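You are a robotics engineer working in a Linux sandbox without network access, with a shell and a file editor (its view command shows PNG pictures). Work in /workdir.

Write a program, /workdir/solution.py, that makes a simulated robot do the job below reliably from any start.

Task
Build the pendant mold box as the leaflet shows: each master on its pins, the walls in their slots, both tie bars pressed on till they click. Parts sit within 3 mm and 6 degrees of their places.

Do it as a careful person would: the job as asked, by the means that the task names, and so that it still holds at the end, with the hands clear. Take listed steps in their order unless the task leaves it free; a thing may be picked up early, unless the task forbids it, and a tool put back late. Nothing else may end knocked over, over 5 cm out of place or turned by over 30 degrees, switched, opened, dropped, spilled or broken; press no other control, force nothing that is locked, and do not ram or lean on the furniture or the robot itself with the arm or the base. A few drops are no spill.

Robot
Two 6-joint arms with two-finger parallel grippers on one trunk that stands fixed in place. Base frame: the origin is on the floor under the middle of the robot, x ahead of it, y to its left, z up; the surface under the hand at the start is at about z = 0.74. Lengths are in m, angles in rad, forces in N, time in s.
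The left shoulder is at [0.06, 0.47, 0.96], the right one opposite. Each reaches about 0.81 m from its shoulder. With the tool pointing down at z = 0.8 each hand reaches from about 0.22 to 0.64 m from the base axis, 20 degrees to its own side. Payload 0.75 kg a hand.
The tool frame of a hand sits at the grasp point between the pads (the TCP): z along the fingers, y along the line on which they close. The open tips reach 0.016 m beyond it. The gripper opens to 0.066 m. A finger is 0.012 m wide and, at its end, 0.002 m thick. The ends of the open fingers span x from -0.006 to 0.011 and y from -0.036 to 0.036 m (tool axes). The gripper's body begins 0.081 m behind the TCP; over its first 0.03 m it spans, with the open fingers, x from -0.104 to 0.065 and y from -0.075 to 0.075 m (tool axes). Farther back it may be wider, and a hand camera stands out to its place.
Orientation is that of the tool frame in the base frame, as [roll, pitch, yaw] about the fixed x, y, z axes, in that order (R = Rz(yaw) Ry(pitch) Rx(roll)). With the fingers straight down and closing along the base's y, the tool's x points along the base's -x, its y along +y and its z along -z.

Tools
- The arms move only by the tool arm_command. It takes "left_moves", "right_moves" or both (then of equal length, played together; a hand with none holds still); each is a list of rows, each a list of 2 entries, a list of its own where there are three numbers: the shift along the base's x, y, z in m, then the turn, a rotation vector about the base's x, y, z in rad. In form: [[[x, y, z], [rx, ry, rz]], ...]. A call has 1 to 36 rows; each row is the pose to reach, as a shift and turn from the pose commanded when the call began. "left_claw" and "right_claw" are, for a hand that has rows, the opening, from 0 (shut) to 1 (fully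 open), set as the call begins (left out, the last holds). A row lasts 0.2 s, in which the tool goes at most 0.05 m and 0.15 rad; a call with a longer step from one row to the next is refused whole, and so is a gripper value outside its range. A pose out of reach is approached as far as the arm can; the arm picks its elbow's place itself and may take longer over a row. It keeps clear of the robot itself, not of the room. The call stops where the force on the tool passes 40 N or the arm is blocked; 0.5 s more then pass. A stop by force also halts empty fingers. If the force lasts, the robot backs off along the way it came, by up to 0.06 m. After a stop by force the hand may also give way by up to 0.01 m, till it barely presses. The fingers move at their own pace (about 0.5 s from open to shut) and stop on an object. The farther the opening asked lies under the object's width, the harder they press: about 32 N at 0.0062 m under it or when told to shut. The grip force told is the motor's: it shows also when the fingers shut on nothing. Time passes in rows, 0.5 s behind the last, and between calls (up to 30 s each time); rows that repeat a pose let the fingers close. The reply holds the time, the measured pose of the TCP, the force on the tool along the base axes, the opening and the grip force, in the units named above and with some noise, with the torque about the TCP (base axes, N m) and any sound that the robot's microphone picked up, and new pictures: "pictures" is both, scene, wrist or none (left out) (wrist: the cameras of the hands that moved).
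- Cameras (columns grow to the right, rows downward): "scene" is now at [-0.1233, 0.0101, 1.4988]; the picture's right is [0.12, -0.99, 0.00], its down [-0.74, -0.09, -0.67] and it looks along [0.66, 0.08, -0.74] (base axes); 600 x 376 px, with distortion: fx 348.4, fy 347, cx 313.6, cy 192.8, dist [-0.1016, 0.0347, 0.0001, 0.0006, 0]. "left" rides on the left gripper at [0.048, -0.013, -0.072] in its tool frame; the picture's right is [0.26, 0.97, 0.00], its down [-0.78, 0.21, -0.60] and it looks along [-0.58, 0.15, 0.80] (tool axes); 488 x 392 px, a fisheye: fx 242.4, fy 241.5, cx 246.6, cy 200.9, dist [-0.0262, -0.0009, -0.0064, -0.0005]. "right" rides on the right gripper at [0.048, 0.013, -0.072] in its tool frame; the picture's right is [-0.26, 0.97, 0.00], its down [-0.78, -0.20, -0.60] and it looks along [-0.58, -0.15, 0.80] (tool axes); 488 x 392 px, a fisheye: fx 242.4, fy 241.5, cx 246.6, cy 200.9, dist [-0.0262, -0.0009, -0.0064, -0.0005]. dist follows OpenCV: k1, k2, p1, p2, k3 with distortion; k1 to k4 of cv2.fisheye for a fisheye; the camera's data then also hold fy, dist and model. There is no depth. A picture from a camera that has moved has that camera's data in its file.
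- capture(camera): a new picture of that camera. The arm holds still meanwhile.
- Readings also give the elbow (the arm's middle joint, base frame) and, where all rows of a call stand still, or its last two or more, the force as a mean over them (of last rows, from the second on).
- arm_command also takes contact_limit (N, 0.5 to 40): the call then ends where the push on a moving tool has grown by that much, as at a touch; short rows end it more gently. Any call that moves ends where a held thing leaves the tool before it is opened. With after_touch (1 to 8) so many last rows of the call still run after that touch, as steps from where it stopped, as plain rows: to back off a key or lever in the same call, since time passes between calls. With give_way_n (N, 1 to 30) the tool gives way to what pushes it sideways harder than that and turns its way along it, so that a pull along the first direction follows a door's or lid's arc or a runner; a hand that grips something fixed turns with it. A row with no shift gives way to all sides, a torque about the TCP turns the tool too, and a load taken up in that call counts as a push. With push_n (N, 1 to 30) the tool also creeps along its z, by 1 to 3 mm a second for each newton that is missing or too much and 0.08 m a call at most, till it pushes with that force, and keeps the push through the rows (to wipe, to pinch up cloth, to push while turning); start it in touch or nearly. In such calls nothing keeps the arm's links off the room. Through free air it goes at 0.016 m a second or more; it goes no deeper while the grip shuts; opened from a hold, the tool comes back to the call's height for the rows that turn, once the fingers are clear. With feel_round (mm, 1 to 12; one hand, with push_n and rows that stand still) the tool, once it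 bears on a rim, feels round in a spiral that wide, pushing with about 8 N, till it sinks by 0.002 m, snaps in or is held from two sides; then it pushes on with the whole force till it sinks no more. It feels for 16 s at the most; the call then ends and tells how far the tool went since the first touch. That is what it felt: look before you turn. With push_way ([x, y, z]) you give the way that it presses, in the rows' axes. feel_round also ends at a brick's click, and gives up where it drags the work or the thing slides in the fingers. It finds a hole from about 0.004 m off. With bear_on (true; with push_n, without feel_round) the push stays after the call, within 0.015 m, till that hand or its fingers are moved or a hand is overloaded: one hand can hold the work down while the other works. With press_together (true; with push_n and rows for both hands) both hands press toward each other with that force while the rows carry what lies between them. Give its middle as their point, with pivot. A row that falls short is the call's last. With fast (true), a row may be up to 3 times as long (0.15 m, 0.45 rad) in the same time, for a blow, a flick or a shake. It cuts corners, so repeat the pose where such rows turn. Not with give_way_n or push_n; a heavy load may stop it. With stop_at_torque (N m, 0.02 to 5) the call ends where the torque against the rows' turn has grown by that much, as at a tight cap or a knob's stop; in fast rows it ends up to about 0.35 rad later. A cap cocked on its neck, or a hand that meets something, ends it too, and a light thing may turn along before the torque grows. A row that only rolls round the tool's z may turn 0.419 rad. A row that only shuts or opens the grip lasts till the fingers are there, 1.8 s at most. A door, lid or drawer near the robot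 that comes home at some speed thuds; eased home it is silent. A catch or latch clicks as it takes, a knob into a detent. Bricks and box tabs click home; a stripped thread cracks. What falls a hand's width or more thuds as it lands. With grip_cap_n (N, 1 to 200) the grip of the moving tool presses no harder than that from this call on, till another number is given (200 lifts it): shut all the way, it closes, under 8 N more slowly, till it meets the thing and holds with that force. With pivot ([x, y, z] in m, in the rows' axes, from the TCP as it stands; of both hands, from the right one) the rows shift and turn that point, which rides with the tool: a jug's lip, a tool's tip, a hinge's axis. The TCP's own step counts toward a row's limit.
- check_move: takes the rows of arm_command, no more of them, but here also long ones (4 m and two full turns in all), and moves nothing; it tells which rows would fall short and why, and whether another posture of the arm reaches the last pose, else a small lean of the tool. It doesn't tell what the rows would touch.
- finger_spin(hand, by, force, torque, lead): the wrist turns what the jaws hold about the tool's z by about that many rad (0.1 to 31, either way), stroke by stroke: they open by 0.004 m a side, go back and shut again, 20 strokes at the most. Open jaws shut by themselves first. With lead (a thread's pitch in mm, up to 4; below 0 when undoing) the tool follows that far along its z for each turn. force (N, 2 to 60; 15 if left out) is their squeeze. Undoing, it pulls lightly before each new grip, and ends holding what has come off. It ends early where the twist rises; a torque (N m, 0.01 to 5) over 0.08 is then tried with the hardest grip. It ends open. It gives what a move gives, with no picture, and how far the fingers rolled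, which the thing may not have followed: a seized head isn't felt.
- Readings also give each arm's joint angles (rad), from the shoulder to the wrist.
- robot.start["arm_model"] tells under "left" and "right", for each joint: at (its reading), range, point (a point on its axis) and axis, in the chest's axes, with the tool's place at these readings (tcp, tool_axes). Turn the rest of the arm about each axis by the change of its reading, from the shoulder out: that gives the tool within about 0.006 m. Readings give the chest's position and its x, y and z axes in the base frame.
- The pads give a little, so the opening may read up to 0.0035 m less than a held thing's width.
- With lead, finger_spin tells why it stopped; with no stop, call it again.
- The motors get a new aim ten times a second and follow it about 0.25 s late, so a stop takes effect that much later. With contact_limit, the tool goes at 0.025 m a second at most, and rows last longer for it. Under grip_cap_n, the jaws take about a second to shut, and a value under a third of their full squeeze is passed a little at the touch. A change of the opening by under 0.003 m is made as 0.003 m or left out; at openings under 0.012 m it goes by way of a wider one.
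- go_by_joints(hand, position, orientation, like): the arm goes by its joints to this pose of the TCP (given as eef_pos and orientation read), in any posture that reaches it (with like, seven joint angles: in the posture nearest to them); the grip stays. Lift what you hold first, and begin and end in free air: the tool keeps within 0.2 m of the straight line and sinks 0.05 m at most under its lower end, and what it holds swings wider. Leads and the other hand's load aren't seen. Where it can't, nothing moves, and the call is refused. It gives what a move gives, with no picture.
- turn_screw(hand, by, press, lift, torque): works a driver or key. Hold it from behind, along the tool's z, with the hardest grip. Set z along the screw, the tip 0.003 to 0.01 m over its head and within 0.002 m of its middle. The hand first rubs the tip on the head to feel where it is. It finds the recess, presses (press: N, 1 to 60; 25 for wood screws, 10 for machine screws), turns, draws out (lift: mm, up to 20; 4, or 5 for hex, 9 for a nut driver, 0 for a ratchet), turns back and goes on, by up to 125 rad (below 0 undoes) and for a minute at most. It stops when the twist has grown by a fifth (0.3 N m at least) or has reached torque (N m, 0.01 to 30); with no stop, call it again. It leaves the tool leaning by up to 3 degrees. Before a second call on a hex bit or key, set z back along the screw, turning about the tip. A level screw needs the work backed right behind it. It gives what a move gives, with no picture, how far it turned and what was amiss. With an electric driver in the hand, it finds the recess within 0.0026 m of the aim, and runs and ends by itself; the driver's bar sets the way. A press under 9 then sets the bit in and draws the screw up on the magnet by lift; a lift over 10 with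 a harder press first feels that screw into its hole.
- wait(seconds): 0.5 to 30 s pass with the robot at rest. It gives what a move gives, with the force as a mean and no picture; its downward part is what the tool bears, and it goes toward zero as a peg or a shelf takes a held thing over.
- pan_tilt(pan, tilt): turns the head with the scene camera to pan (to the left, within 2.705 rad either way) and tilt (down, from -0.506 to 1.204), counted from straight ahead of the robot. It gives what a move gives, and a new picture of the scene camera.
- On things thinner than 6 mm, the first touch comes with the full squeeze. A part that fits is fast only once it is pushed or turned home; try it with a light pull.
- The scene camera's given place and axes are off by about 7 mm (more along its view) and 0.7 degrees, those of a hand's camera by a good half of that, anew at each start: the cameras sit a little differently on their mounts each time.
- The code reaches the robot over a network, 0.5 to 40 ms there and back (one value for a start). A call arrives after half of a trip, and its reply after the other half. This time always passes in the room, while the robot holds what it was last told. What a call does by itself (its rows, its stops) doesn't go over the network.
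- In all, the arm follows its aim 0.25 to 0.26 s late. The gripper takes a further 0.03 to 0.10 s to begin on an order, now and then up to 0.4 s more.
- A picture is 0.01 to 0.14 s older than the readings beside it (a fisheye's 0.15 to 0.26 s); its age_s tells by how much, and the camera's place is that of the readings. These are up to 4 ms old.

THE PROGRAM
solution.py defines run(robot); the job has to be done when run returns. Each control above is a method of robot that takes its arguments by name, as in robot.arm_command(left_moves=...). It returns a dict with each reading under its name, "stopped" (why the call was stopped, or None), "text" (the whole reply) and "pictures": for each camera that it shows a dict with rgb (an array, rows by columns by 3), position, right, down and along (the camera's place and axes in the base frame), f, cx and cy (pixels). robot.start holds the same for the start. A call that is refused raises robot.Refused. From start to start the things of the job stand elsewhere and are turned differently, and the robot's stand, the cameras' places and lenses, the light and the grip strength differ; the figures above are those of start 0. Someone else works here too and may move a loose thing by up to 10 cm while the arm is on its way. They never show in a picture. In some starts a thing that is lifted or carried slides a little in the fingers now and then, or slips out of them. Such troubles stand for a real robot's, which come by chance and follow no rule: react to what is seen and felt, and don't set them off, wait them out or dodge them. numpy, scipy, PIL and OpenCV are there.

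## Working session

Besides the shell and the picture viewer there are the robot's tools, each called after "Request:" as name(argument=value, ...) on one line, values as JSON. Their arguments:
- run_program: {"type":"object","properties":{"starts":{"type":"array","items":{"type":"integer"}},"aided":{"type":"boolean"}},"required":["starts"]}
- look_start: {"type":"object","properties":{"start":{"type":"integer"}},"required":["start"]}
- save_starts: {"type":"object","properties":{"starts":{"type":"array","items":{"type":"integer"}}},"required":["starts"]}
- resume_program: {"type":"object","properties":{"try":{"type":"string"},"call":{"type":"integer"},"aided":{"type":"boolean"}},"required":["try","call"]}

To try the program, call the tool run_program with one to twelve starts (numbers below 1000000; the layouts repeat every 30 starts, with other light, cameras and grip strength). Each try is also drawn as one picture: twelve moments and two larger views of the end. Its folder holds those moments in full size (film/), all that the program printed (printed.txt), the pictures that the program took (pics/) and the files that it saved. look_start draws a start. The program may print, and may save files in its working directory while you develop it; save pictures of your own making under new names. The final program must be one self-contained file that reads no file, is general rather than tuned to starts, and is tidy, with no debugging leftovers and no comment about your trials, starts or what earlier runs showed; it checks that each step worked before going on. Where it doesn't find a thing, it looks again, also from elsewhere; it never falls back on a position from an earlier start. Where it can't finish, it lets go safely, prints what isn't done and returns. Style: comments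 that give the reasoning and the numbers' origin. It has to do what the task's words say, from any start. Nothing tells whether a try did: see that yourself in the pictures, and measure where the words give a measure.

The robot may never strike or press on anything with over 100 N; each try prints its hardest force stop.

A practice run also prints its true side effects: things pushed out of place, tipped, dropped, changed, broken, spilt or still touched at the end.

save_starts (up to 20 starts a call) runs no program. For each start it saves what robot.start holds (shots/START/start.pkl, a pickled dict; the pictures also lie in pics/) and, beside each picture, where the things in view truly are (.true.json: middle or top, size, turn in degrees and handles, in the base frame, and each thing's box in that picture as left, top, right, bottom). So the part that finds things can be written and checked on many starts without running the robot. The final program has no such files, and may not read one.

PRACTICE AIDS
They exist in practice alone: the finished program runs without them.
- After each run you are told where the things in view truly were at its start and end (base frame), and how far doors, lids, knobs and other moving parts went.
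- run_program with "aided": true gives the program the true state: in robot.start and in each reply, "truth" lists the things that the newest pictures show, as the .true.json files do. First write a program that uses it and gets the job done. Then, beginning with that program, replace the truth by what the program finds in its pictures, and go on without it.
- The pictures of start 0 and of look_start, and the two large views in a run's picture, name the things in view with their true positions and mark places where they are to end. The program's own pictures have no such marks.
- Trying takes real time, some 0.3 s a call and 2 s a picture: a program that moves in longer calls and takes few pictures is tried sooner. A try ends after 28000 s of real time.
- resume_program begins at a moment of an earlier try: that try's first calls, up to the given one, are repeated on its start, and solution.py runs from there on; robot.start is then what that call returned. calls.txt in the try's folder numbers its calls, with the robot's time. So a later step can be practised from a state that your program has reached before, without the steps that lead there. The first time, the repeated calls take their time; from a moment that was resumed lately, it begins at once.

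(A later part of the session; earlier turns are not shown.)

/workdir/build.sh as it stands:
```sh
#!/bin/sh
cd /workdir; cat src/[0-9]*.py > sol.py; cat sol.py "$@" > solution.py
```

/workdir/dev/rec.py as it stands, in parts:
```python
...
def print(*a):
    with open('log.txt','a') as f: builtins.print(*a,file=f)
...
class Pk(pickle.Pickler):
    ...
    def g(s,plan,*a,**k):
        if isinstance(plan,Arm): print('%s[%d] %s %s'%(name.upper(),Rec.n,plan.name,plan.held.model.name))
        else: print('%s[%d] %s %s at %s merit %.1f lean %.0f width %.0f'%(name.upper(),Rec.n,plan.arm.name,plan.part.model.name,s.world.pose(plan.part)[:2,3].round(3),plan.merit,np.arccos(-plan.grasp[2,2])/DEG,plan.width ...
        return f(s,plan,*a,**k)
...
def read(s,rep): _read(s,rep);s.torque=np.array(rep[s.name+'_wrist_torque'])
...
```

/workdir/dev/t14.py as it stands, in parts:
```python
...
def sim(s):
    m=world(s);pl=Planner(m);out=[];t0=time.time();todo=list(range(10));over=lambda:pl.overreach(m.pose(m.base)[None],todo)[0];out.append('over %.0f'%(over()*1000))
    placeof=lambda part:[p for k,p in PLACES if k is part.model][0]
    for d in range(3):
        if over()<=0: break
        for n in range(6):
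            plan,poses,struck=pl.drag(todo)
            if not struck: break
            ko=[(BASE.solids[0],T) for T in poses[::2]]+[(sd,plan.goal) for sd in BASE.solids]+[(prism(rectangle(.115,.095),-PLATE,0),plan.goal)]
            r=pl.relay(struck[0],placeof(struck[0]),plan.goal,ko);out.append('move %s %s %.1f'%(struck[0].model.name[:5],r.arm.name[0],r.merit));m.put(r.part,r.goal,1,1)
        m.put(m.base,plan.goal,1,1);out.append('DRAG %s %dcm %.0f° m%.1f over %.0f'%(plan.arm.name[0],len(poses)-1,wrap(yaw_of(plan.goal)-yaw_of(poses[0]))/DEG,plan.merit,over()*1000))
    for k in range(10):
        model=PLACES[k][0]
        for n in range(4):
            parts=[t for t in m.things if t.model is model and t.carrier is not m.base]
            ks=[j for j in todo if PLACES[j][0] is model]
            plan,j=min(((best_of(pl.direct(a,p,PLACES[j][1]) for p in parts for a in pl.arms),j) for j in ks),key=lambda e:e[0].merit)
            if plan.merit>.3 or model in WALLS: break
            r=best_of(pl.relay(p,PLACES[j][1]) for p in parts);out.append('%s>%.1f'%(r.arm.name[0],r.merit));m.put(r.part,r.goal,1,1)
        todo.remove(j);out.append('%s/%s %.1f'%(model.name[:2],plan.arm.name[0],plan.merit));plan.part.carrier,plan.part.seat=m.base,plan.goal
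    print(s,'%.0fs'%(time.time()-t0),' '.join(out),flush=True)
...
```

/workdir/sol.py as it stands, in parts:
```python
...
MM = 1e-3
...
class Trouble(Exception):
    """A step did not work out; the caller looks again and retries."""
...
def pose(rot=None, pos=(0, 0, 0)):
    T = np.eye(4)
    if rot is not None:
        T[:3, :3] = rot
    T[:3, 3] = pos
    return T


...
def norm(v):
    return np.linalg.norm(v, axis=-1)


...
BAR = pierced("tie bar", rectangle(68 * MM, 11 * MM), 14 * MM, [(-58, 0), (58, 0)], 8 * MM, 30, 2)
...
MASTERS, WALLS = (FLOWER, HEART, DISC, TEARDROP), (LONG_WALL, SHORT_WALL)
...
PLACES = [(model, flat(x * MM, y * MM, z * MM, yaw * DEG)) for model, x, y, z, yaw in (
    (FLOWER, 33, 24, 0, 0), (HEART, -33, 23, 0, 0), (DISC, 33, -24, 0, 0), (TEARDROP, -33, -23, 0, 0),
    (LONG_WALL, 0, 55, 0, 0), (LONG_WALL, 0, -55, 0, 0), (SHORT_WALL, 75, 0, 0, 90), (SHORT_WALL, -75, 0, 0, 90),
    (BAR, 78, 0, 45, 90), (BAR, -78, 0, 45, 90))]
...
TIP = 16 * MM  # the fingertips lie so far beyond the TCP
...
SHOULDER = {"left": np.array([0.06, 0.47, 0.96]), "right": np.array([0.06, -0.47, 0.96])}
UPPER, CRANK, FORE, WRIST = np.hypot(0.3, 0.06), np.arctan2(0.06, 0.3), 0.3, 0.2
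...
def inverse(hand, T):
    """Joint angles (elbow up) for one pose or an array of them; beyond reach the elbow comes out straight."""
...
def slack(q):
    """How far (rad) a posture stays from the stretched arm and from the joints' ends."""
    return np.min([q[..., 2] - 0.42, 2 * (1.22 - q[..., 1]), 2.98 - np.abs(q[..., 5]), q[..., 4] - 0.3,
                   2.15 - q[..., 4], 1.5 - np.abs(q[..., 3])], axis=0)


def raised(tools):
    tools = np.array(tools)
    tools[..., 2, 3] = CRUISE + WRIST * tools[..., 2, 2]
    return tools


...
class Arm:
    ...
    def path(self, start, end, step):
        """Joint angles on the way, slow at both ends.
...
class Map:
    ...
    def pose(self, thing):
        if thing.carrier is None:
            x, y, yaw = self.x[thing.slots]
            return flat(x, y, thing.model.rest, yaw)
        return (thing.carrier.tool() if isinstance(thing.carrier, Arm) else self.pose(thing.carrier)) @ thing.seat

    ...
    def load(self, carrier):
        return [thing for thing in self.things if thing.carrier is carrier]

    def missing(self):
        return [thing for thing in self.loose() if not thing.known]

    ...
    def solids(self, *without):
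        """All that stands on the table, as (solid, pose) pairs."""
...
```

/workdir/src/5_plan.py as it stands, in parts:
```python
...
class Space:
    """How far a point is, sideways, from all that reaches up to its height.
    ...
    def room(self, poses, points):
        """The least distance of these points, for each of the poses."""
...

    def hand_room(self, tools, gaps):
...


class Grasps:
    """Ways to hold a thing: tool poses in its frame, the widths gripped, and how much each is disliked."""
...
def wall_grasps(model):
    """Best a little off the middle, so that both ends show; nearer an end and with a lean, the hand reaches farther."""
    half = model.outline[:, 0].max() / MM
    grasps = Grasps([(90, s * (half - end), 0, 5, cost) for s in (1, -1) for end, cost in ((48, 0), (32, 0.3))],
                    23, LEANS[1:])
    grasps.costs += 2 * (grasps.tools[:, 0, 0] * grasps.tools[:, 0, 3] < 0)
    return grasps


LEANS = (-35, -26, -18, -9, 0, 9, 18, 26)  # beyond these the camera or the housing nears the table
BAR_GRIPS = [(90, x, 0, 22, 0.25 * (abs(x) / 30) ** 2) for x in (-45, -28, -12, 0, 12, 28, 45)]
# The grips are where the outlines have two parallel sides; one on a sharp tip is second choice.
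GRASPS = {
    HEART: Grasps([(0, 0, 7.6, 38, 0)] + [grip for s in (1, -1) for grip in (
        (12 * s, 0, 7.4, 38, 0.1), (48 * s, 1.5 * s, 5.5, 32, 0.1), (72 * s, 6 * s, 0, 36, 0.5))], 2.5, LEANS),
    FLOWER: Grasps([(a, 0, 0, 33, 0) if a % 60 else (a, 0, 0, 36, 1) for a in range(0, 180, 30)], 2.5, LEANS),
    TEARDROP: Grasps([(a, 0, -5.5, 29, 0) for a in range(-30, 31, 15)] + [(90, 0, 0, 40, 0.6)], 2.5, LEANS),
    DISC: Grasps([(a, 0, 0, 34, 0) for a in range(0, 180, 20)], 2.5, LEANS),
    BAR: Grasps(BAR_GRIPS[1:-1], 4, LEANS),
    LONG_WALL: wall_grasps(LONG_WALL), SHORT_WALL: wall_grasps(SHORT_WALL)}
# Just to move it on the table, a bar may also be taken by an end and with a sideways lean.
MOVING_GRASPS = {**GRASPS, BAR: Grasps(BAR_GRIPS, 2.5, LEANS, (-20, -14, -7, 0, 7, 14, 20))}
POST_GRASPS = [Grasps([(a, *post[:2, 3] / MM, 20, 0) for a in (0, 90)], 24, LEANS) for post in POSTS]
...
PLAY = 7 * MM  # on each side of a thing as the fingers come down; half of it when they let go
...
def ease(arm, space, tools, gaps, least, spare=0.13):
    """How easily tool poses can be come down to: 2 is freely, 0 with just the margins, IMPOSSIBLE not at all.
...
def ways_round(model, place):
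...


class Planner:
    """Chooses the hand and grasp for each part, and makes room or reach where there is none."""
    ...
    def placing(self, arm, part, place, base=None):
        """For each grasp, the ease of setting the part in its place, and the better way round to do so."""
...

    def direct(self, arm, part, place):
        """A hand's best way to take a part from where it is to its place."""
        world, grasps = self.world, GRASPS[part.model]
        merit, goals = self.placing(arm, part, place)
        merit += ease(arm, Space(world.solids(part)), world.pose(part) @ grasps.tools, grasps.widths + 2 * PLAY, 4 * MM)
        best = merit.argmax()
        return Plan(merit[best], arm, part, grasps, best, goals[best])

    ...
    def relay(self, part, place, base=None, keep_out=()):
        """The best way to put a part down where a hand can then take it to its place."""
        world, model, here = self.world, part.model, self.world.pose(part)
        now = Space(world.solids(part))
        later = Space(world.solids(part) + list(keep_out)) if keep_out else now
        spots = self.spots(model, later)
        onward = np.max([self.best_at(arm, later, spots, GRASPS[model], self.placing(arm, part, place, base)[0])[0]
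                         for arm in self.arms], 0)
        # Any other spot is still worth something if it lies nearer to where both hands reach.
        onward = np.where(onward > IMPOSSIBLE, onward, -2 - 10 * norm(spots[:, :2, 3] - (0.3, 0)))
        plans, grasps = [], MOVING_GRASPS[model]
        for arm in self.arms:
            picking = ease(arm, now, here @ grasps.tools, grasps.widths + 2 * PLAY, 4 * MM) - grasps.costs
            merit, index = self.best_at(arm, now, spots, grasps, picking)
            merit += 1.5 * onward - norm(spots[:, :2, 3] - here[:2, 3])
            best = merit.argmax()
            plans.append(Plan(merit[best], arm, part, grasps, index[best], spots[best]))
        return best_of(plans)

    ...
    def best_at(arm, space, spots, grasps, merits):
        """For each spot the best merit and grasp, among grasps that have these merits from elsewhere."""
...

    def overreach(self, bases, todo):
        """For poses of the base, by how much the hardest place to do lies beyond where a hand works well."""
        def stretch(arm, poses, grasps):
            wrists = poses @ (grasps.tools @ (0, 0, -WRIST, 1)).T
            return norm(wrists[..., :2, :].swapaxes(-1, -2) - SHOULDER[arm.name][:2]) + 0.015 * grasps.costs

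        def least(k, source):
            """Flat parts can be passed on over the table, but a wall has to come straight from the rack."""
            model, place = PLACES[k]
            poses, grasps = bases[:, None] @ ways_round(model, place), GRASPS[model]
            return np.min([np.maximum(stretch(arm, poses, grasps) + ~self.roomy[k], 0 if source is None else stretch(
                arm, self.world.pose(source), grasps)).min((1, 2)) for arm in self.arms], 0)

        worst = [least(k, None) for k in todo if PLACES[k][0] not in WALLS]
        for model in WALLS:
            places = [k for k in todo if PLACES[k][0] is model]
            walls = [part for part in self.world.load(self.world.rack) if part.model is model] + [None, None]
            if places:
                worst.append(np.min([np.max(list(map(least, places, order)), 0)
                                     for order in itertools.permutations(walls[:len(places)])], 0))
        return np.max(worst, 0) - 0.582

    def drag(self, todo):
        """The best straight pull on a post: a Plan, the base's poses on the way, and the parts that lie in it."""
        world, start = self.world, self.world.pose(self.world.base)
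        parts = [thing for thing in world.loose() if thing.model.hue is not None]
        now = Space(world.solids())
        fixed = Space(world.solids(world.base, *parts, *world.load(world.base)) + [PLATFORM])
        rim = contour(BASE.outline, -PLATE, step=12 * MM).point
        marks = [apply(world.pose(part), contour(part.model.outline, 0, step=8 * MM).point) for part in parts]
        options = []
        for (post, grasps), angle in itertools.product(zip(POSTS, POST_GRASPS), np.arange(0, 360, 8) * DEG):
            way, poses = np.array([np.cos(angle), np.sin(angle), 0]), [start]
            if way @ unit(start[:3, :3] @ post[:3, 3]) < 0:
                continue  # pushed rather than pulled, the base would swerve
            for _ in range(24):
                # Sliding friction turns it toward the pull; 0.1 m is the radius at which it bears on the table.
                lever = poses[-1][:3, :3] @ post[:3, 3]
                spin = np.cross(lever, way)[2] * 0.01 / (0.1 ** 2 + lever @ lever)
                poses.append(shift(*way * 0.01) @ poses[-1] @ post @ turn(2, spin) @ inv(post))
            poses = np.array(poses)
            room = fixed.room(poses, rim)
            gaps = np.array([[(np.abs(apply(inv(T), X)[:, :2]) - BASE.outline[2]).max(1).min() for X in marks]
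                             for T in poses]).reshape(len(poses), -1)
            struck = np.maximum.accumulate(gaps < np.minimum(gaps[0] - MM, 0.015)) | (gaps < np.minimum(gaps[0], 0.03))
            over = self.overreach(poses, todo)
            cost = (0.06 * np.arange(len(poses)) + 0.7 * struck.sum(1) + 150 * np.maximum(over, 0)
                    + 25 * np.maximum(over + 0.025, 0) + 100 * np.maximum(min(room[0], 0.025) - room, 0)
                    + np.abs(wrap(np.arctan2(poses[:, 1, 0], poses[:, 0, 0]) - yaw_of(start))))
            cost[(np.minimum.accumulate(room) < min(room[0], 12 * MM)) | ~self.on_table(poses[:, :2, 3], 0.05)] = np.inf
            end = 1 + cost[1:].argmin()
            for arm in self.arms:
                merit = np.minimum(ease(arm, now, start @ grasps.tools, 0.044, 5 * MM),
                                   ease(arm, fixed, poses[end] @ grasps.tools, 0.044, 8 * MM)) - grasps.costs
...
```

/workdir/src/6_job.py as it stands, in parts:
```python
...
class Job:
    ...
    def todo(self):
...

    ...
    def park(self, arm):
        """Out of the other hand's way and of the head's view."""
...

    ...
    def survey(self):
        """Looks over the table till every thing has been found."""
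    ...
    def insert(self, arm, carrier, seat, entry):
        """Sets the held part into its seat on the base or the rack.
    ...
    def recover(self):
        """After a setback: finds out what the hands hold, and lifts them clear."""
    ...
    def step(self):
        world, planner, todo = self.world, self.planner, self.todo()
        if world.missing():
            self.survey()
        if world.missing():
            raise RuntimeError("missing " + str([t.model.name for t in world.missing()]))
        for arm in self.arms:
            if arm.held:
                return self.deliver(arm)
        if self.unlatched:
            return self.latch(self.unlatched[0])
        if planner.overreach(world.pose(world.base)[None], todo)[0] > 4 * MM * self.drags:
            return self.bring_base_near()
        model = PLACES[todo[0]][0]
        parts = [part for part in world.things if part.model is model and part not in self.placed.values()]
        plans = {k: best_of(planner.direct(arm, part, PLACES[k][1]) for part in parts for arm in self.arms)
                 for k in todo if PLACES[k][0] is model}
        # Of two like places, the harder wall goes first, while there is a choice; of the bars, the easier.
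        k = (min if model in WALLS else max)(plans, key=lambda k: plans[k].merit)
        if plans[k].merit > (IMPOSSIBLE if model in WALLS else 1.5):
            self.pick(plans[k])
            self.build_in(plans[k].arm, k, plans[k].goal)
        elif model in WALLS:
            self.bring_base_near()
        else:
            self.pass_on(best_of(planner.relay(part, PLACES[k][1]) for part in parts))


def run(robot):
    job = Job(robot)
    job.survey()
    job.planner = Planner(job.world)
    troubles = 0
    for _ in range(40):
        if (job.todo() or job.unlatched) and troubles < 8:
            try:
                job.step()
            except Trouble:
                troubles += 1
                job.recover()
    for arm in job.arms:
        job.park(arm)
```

View /workdir/v/a.png

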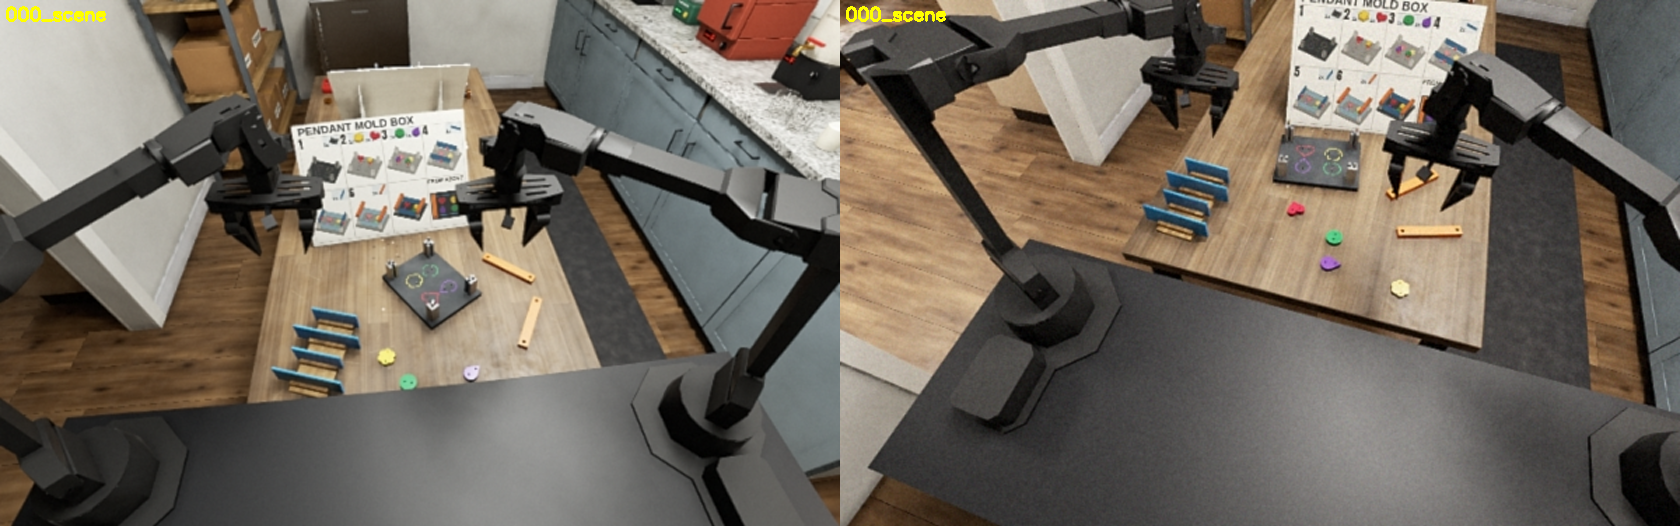

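```bash
cd /workdir; python - <<'E'
s=open('src/5_plan.py').read()
a=s.index("    def overreach");b=s.index("    def drag(")
s=s[:a]+'''    def overreach(self, todo):
        """A measure for poses of the base: by how much the hardest place to do lies beyond where a hand works well."""
        # Flat parts can be passed on over the table, but a wall has to come straight from the rack.
        barred = {(arm, wall): self.picking(arm, wall, GRASPS[wall.model]) < 0.3
                  for wall in self.world.load(self.world.rack) for arm in self.arms}

        def least(bases, k, wall=None):
            model, place = PLACES[k]
            grasps = GRASPS[model]
            wrists = (bases[:, None] @ ways_round(model, place) @ (grasps.tools @ (0, 0, -WRIST, 1)).T).swapaxes(-1, -2)
            return np.min([(norm(wrists[..., :2] - SHOULDER[arm.name][:2]) + 0.015 * grasps.costs + ~self.roomy[k]
                            + barred.get((arm, wall), 0)).min((1, 2)) for arm in self.arms], 0)

        def measure(bases):
            worst = [least(bases, k) for k in todo if PLACES[k][0] not in WALLS]
            for model in WALLS:
                places = [k for k in todo if PLACES[k][0] is model]
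                walls = [part for part in self.world.load(self.world.rack) if part.model is model] + [None, None]
                if places:
                    worst.append(np.min([np.max([least(bases, *pair) for pair in zip(places, order)], 0)
                                         for order in itertools.permutations(walls[:len(places)])], 0))
            return np.max(worst, 0) - 0.582  # the wrist's reach, less 2 cm

        return measure

'''+s[b:]
s=s.replace("""        options = []
        for (post, grasps), angle""","""        overreach, options = self.overreach(todo), []
        for (post, grasps), angle""")
s=s.replace("over = self.overreach(poses, todo)","over = overreach(poses)")
s=s.replace("""    def direct(self, arm, part, place):
        \"\"\"A hand's best way to take a part from where it is to its place.\"\"\"
        world, grasps = self.world, GRASPS[part.model]
        merit, goals = self.placing(arm, part, place)
        merit += ease(arm, Space(world.solids(part)), world.pose(part) @ grasps.tools, grasps.widths + 2 * PLAY, 4 * MM)
""","""    def picking(self, arm, part, grasps):
        \"\"\"For each grasp, the ease of taking the part from where it is.\"\"\"
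        space = Space(self.world.solids(part))
        return ease(arm, space, self.world.pose(part) @ grasps.tools, grasps.widths + 2 * PLAY, 4 * MM)

    def direct(self, arm, part, place):
        \"\"\"A hand's best way to take a part from where it is to its place.\"\"\"
        grasps = GRASPS[part.model]
        merit, goals = self.placing(arm, part, place)
        merit += self.picking(arm, part, grasps)
""")
s=s.replace("""            picking = ease(arm, now, here @ grasps.tools, grasps.widths + 2 * PLAY, 4 * MM) - grasps.costs
            merit, index = self.best_at(arm, now, spots, grasps, picking)
""","""            merit, index = self.best_at(arm, now, spots, grasps, self.picking(arm, part, grasps) - grasps.costs)
""")
s=s.replace("for x in (-45, -28, -12, 0, 12, 28, 45)]","for x in (-60, -45, -28, -12, 0, 12, 28, 45, 60)]")
s=s.replace("Grasps(BAR_GRIPS[1:-1], 4, LEANS)","Grasps(BAR_GRIPS[2:-2], 4, LEANS)")
s=s.replace("Grasps(BAR_GRIPS, 2.5, LEANS, (-20","Grasps(BAR_GRIPS, 2.5, LEANS + (34,), (-20")
open('src/5_plan.py','w').write(s)
s=open('src/6_job.py').read()
s=s.replace("planner.overreach(world.pose(world.base)[None], todo)[0]","planner.overreach(todo)(world.pose(world.base)[None])[0]")
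open('src/6_job.py','w').write(s)
s=open('dev/t14.py').read()
s=s.replace("pl.overreach(m.pose(m.base)[None],todo)[0]","pl.overreach(todo)(m.pose(m.base)[None])[0]")
open('dev/t14.py','w').write(s)
E
./build.sh dev/rec.py; (python dev/t14.py 7 10 3 5 > /tmp/a.txt 2>&1 & python dev/t14.py 18 19 25 17 > /tmp/b.txt 2>&1; wait); cat /tmp/a.txt /tmp/b.txt | cut -c1-260
cat > dev/t28.py <<'E'
import sys;sys.path.insert(0,'/workdir/dev');sys.argv=['']
from t14 import *
np.set_printoptions(linewidth=200,suppress=True)
m=world(7);pl=Planner(m);print(m.pose(m.leaflet)[:3,3])
bar=[t for t in m.things if t.model is BAR and m.pose(t)[0,3]>.55][0];g=MOVING_GRASPS[BAR];tools=m.pose(bar)@g.tools;sp=Space(m.solids(bar))
for arm in pl.arms:
    reach=slack(inverse(arm.name,tools));r2=slack(inverse(arm.name,raised(tools)))+.09;room=sp.hand_room(tools,g.widths+2*PLAY)
    w=norm((tools@(0,0,-WRIST,1))[:,:3]-SHOULDER[arm.name])
    for i in np.argsort(w)[:10]: print(arm.name,'w %.3f reach %.2f %.2f room %.0f'%(w[i],reach[i],r2[i],room[i]*1e3),(g.tools[i,:3,2]).round(2),(g.tools[i]@(0,0,TIP,1))[:3].round(3),inverse(arm.name,tools[i]).round(2))
E
python dev/t28.py
```

```text
7 15s over 36 DRAG l 4cm 0° m0.8 over 1 DRAG l 1cm 2° m1.2 over -6 fl/l 3.6 he/l 3.8 di/l 3.6 te/l 4.0 lo/l 3.4 lo/l 4.0 sh/l 3.3 sh/l 4.0 ti/l 1.3 l>4.8 ti/l 3.0
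10 18s over 30 DRAG r 6cm -10° m1.3 over -25 fl/r 3.5 r>8.2 he/r 3.9 di/r 3.2 te/r 3.1 lo/r 2.4 lo/l 3.8 sh/l 3.5 sh/l 3.8 r>8.4 ti/l 3.1 ti/r 3.3
3 13s over 123 move heart r 9.6 DRAG r 20cm -48° m-0.8 over -1 fl/r 3.9 he/r 3.9 di/r 3.8 te/r 2.2 lo/l 3.9 lo/l 4.0 sh/l 3.3 sh/l 4.0 ti/r 3.5 ti/r 3.3
5 19s over 102 DRAG l 10cm -27° m0.1 over -0 fl/l 2.9 he/l 3.5 di/l 3.3 r>9.0 te/l 4.0 lo/l 3.2 lo/l 3.5 sh/l 3.3 sh/l 3.9 r>8.9 ti/r 3.3 ti/l 3.4
18 8s over -13 fl/r 3.7 he/r 3.7 di/r 3.1 te/r 0.9 lo/r 2.9 lo/l 3.9 sh/r 2.1 sh/l 3.9 ti/r 2.1 ti/r 3.6
19 11s over 21 DRAG r 5cm -3° m1.4 over -21 fl/r 3.7 he/r 3.9 di/r 3.5 te/r 3.9 lo/l 3.6 lo/l 3.2 sh/r 0.1 sh/l 4.0 ti/r 3.5 ti/r 3.2
25 23s over 75 DRAG l 6cm -8° m-0.4 over 2 DRAG l 1cm -3° m1.0 over -1 fl/r 3.6 he/l 3.2 di/r 3.3 te/r 2.9 lo/l 3.6 lo/l 4.0 sh/l 3.3 sh/l 4.0 r>8.8 ti/l 3.5 r>8.9 ti/r 3.6
17 15s over 102 DRAG l 9cm -22° m0.1 over 0 DRAG l 2cm -5° m1.3 over -15 fl/r 3.1 he/r 2.9 di/r 3.2 r>9.0 te/l 4.0 lo/l 3.4 lo/l 3.9 sh/l 3.7 sh/l 4.0 ti/l 3.3 ti/r 3.3
[0.731 0.    0.74 ]
left w 0.580 reach -0.11 -0.03 room 14 [ 0.56 -0.   -0.83] [-0.062  0.     0.004] [-0.78  1.14  0.79  0.03  0.62  3.09]
left w 0.580 reach 0.15 0.34 room 12 [ 0.57  0.   -0.82] [-0.058  0.     0.007] [-0.78  1.14  0.79  0.03  0.6  -0.06]
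left w 0.580 reach 0.03 0.03 room 6 [ 0.56 -0.12 -0.82] [-0.062  0.     0.006] [-0.74  1.15  0.78 -0.22  0.63 -2.95]
left w 0.580 reach 0.15 0.33 room 4 [ 0.57 -0.12 -0.81] [-0.058  0.     0.009] [-0.74  1.15  0.78 -0.22  0.62  0.19]
left w 0.582 reach 0.12 0.11 room 22 [ 0.56  0.12 -0.82] [-0.062  0.     0.006] [-0.83  1.16  0.76  0.27  0.66  2.86]
left w 0.582 reach 0.13 0.31 room 20 [ 0.57  0.12 -0.81] [-0.058  0.     0.009] [-0.83  1.16  0.76  0.28  0.64 -0.29]
left w 0.584 reach 0.10 0.16 room 0 [ 0.54 -0.24 -0.8 ] [-0.062  0.     0.008] [-0.69  1.17  0.74 -0.44  0.7  -2.75]
left w 0.584 reach 0.10 0.28 room 0 [ 0.56 -0.24 -0.79] [-0.058  0.     0.011] [-0.69  1.17  0.73 -0.45  0.69  0.4 ]
left w 0.587 reach 0.05 0.22 room 33 [ 0.54  0.24 -0.8 ] [-0.062  0.     0.008] [-0.87  1.19  0.69  0.47  0.75  2.68]
left w 0.588 reach 0.05 0.22 room 30 [ 0.56  0.24 -0.79] [-0.058  0.     0.011] [-0.87  1.19  0.69  0.48  0.73 -0.47]
right w 0.594 reach 0.03 0.02 room 45 [ 0.29  0.34 -0.89] [-0.058  0.     0.01 ] [ 0.82  1.21  0.59 -0.35  1.01  1.65]
right w 0.594 reach 0.02 0.02 room 52 [ 0.29  0.34 -0.89] [-0.062  0.     0.009] [ 0.83  1.21  0.59 -0.35  1.01 -1.48]
right w 0.594 reach 0.02 0.02 room 59 [ 0.29  0.34 -0.89] [-0.047  0.     0.009] [ 0.8   1.21  0.59 -0.34  1.   -1.51]
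right w 0.594 reach 0.02 0.01 room 53 [ 0.29  0.34 -0.89] [-0.043  0.     0.01 ] [ 0.8   1.21  0.59 -0.34  1.    1.63]
right w 0.595 reach -0.01 0.02 room 54 [ 0.41  0.34 -0.84] [-0.026  0.     0.011] [ 0.81  1.23  0.58 -0.51  1.01  1.69]
right w 0.595 reach -0.02 0.02 room 50 [ 0.41  0.34 -0.84] [-0.03  0.    0.01] [ 0.82  1.23  0.58 -0.51  1.01 -1.45]
right w 0.595 reach 0.04 -0.01 room 54 [ 0.15  0.34 -0.93] [-0.062  0.     0.009] [ 0.78  1.2   0.58 -0.16  1.01 -1.58]
right w 0.595 reach -0.01 0.01 room 44 [ 0.41  0.34 -0.84] [-0.043  0.     0.011] [ 0.84  1.23  0.58 -0.51  1.02  1.71]
right w 0.595 reach 0.04 -0.02 room 50 [ 0.15  0.34 -0.93] [-0.058  0.     0.009] [ 0.77  1.2   0.58 -0.15  1.01  1.55]
right w 0.595 reach 0.01 -0.01 room 68 [ 0.29  0.34 -0.89] [-0.03   0.     0.009] [ 0.78  1.21  0.58 -0.33  1.   -1.54]
```

```bash
cd /workdir; python - <<'E'
s=open('src/5_plan.py').read()
s=s.replace("""        barred = {(arm, wall): self.picking(arm, wall, GRASPS[wall.model]) < 0.3
""","""        strain = {(arm, wall): 0.02 * np.maximum(1.4 - self.picking(arm, wall, GRASPS[wall.model]), 0)
""").replace("barred.get","strain.get")
open('src/5_plan.py','w').write(s)
E
./build.sh dev/rec.py; python dev/t14.py 18 19 10 | cut -c1-260; grep -h "LOST" runs/018*/log.txt | wc -l;  grep "LOST" runs/018*/log.txt | sed 's/runs.018_//; s/.log.txt//' | cut -c1-50,51-220 | sed 's/seen.*LOST/LOST/' | cut -c1-130; cat dev/mont.py
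```

```text
18 8s over -13 fl/r 3.7 he/r 3.7 di/r 3.1 te/r 0.9 lo/r 2.9 lo/l 3.9 sh/r 2.1 sh/l 3.9 ti/r 2.1 ti/r 3.6
19 11s over 21 DRAG r 5cm -3° m1.4 over -21 fl/r 3.7 he/r 3.9 di/r 3.5 te/r 3.9 lo/l 3.6 lo/l 3.2 sh/r 0.1 sh/l 4.0 ti/r 3.5 ti/r 3.2
10 18s over 30 DRAG r 6cm -10° m1.3 over -25 fl/r 3.5 r>8.2 he/r 3.9 di/r 3.2 te/r 3.1 lo/r 2.4 lo/l 3.8 sh/l 3.5 sh/l 3.8 r>8.4 ti/l 3.1 ti/r 3.3
7
start2:  L4[11] r 1.6s LOST tie b n0 sh0.00 m120 d[  0.   -0.  -26.4  -2.3   2.7
start2:  L19[73] l 9.9s LOST base n81 sh0.11 m21 d[ -0.9 -20.4 -10.3  -0.2  -0.5   2.1] | found base n638 sh0.84 m5 d[-0.1 -0.3  2
start2:  L85[296] l 2.1s LOST rack n98 sh0.56 m5 d[ 0.3  0.2  0.6 -0.2  0.6  0.4]
start3:  L8[22] r 3.4s LOST rack n69 sh0.31 m30 d[ 0.1  3.5  2.2 -1.   0.4  0.3]
start3:  L15[50] l 4.7s LOST rack n177 sh0.56 m24 d[-5.4  5.7 -1.  -0.2 -0.6  1.3] | found rack n299 sh0.96 m8 d[ 0.4  0.1 -2.7  0
start4:  L7[20] l 0.3s LOST tie b n40 sh0.10 m13 d[-0.1 -3.1 -2.  -0.  -0.  -0.4]
start4:  L54[186] l 1.1s LOST teard n8 sh0.06 m2 d[-0.1 -1.   0.6  0.1 -0.2 -0.4] | found teard n112 sh0.95 m1 d[-0.  -0.1  2.  -0
import sys,cv2,numpy as np
def mont(files,out,cols=3,scale=1.0,rot=False):
    ims=[]
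    for f in files:
        im=cv2.imread(f) if isinstance(f,str) else f
        if rot: im=im[::-1,::-1].copy()
        if scale!=1: im=cv2.resize(im,None,fx=scale,fy=scale,interpolation=cv2.INTER_CUBIC)
        if isinstance(f,str): cv2.putText(im,f.split('/')[-1][:-4],(5,20),0,0.6,(0,255,255),2)
        ims.append(im)
    h=max(i.shape[0] for i in ims); w=max(i.shape[1] for i in ims)
    ims=[cv2.copyMakeBorder(i,0,h-i.shape[0],0,w-i.shape[1],0) for i in ims]
    while len(ims)%cols: ims.append(np.zeros_like(ims[0]))
    cv2.imwrite(out,np.vstack([np.hstack(ims[i:i+cols]) for i in range(0,len(ims),cols)]))
if __name__=='__main__':
    out,cols,scale,rot=sys.argv[1:5]
    mont(sys.argv[5:],out,int(cols),float(scale),int(rot))
```

```bash
cd /workdir; python - <<'E'
s=open('src/6_job.py').read()
s=s.replace("""            raise RuntimeError("missing " + str([t.model.name for t in world.missing()]))""","""            raise Trouble("the %s was not found" % world.missing()[0].model.name)""")
a=s.index("def run(robot)")
s=s[:a]+'''def run(robot):
    job = Job(robot)
    job.survey()
    job.planner = Planner(job.world)
    troubles, shaken = 0, False
    for _ in range(50):
        if (job.todo() or job.unlatched) and troubles < 7:
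            try:
                if shaken:
                    job.recover()
                shaken = False
                job.step()
            except Trouble:
                troubles, shaken = troubles + 1, True
    for arm in job.arms:
        job.park(arm)
'''
open('src/6_job.py','w').write(s)
s=open('src/5_plan.py').read()
s=s.replace("grasps.costs += 2 * (grasps","grasps.costs += 3 * (grasps")
open('src/5_plan.py','w').write(s)
E
./build.sh dev/rec.py; python -c "import solution"
```

```text
(no output)
```

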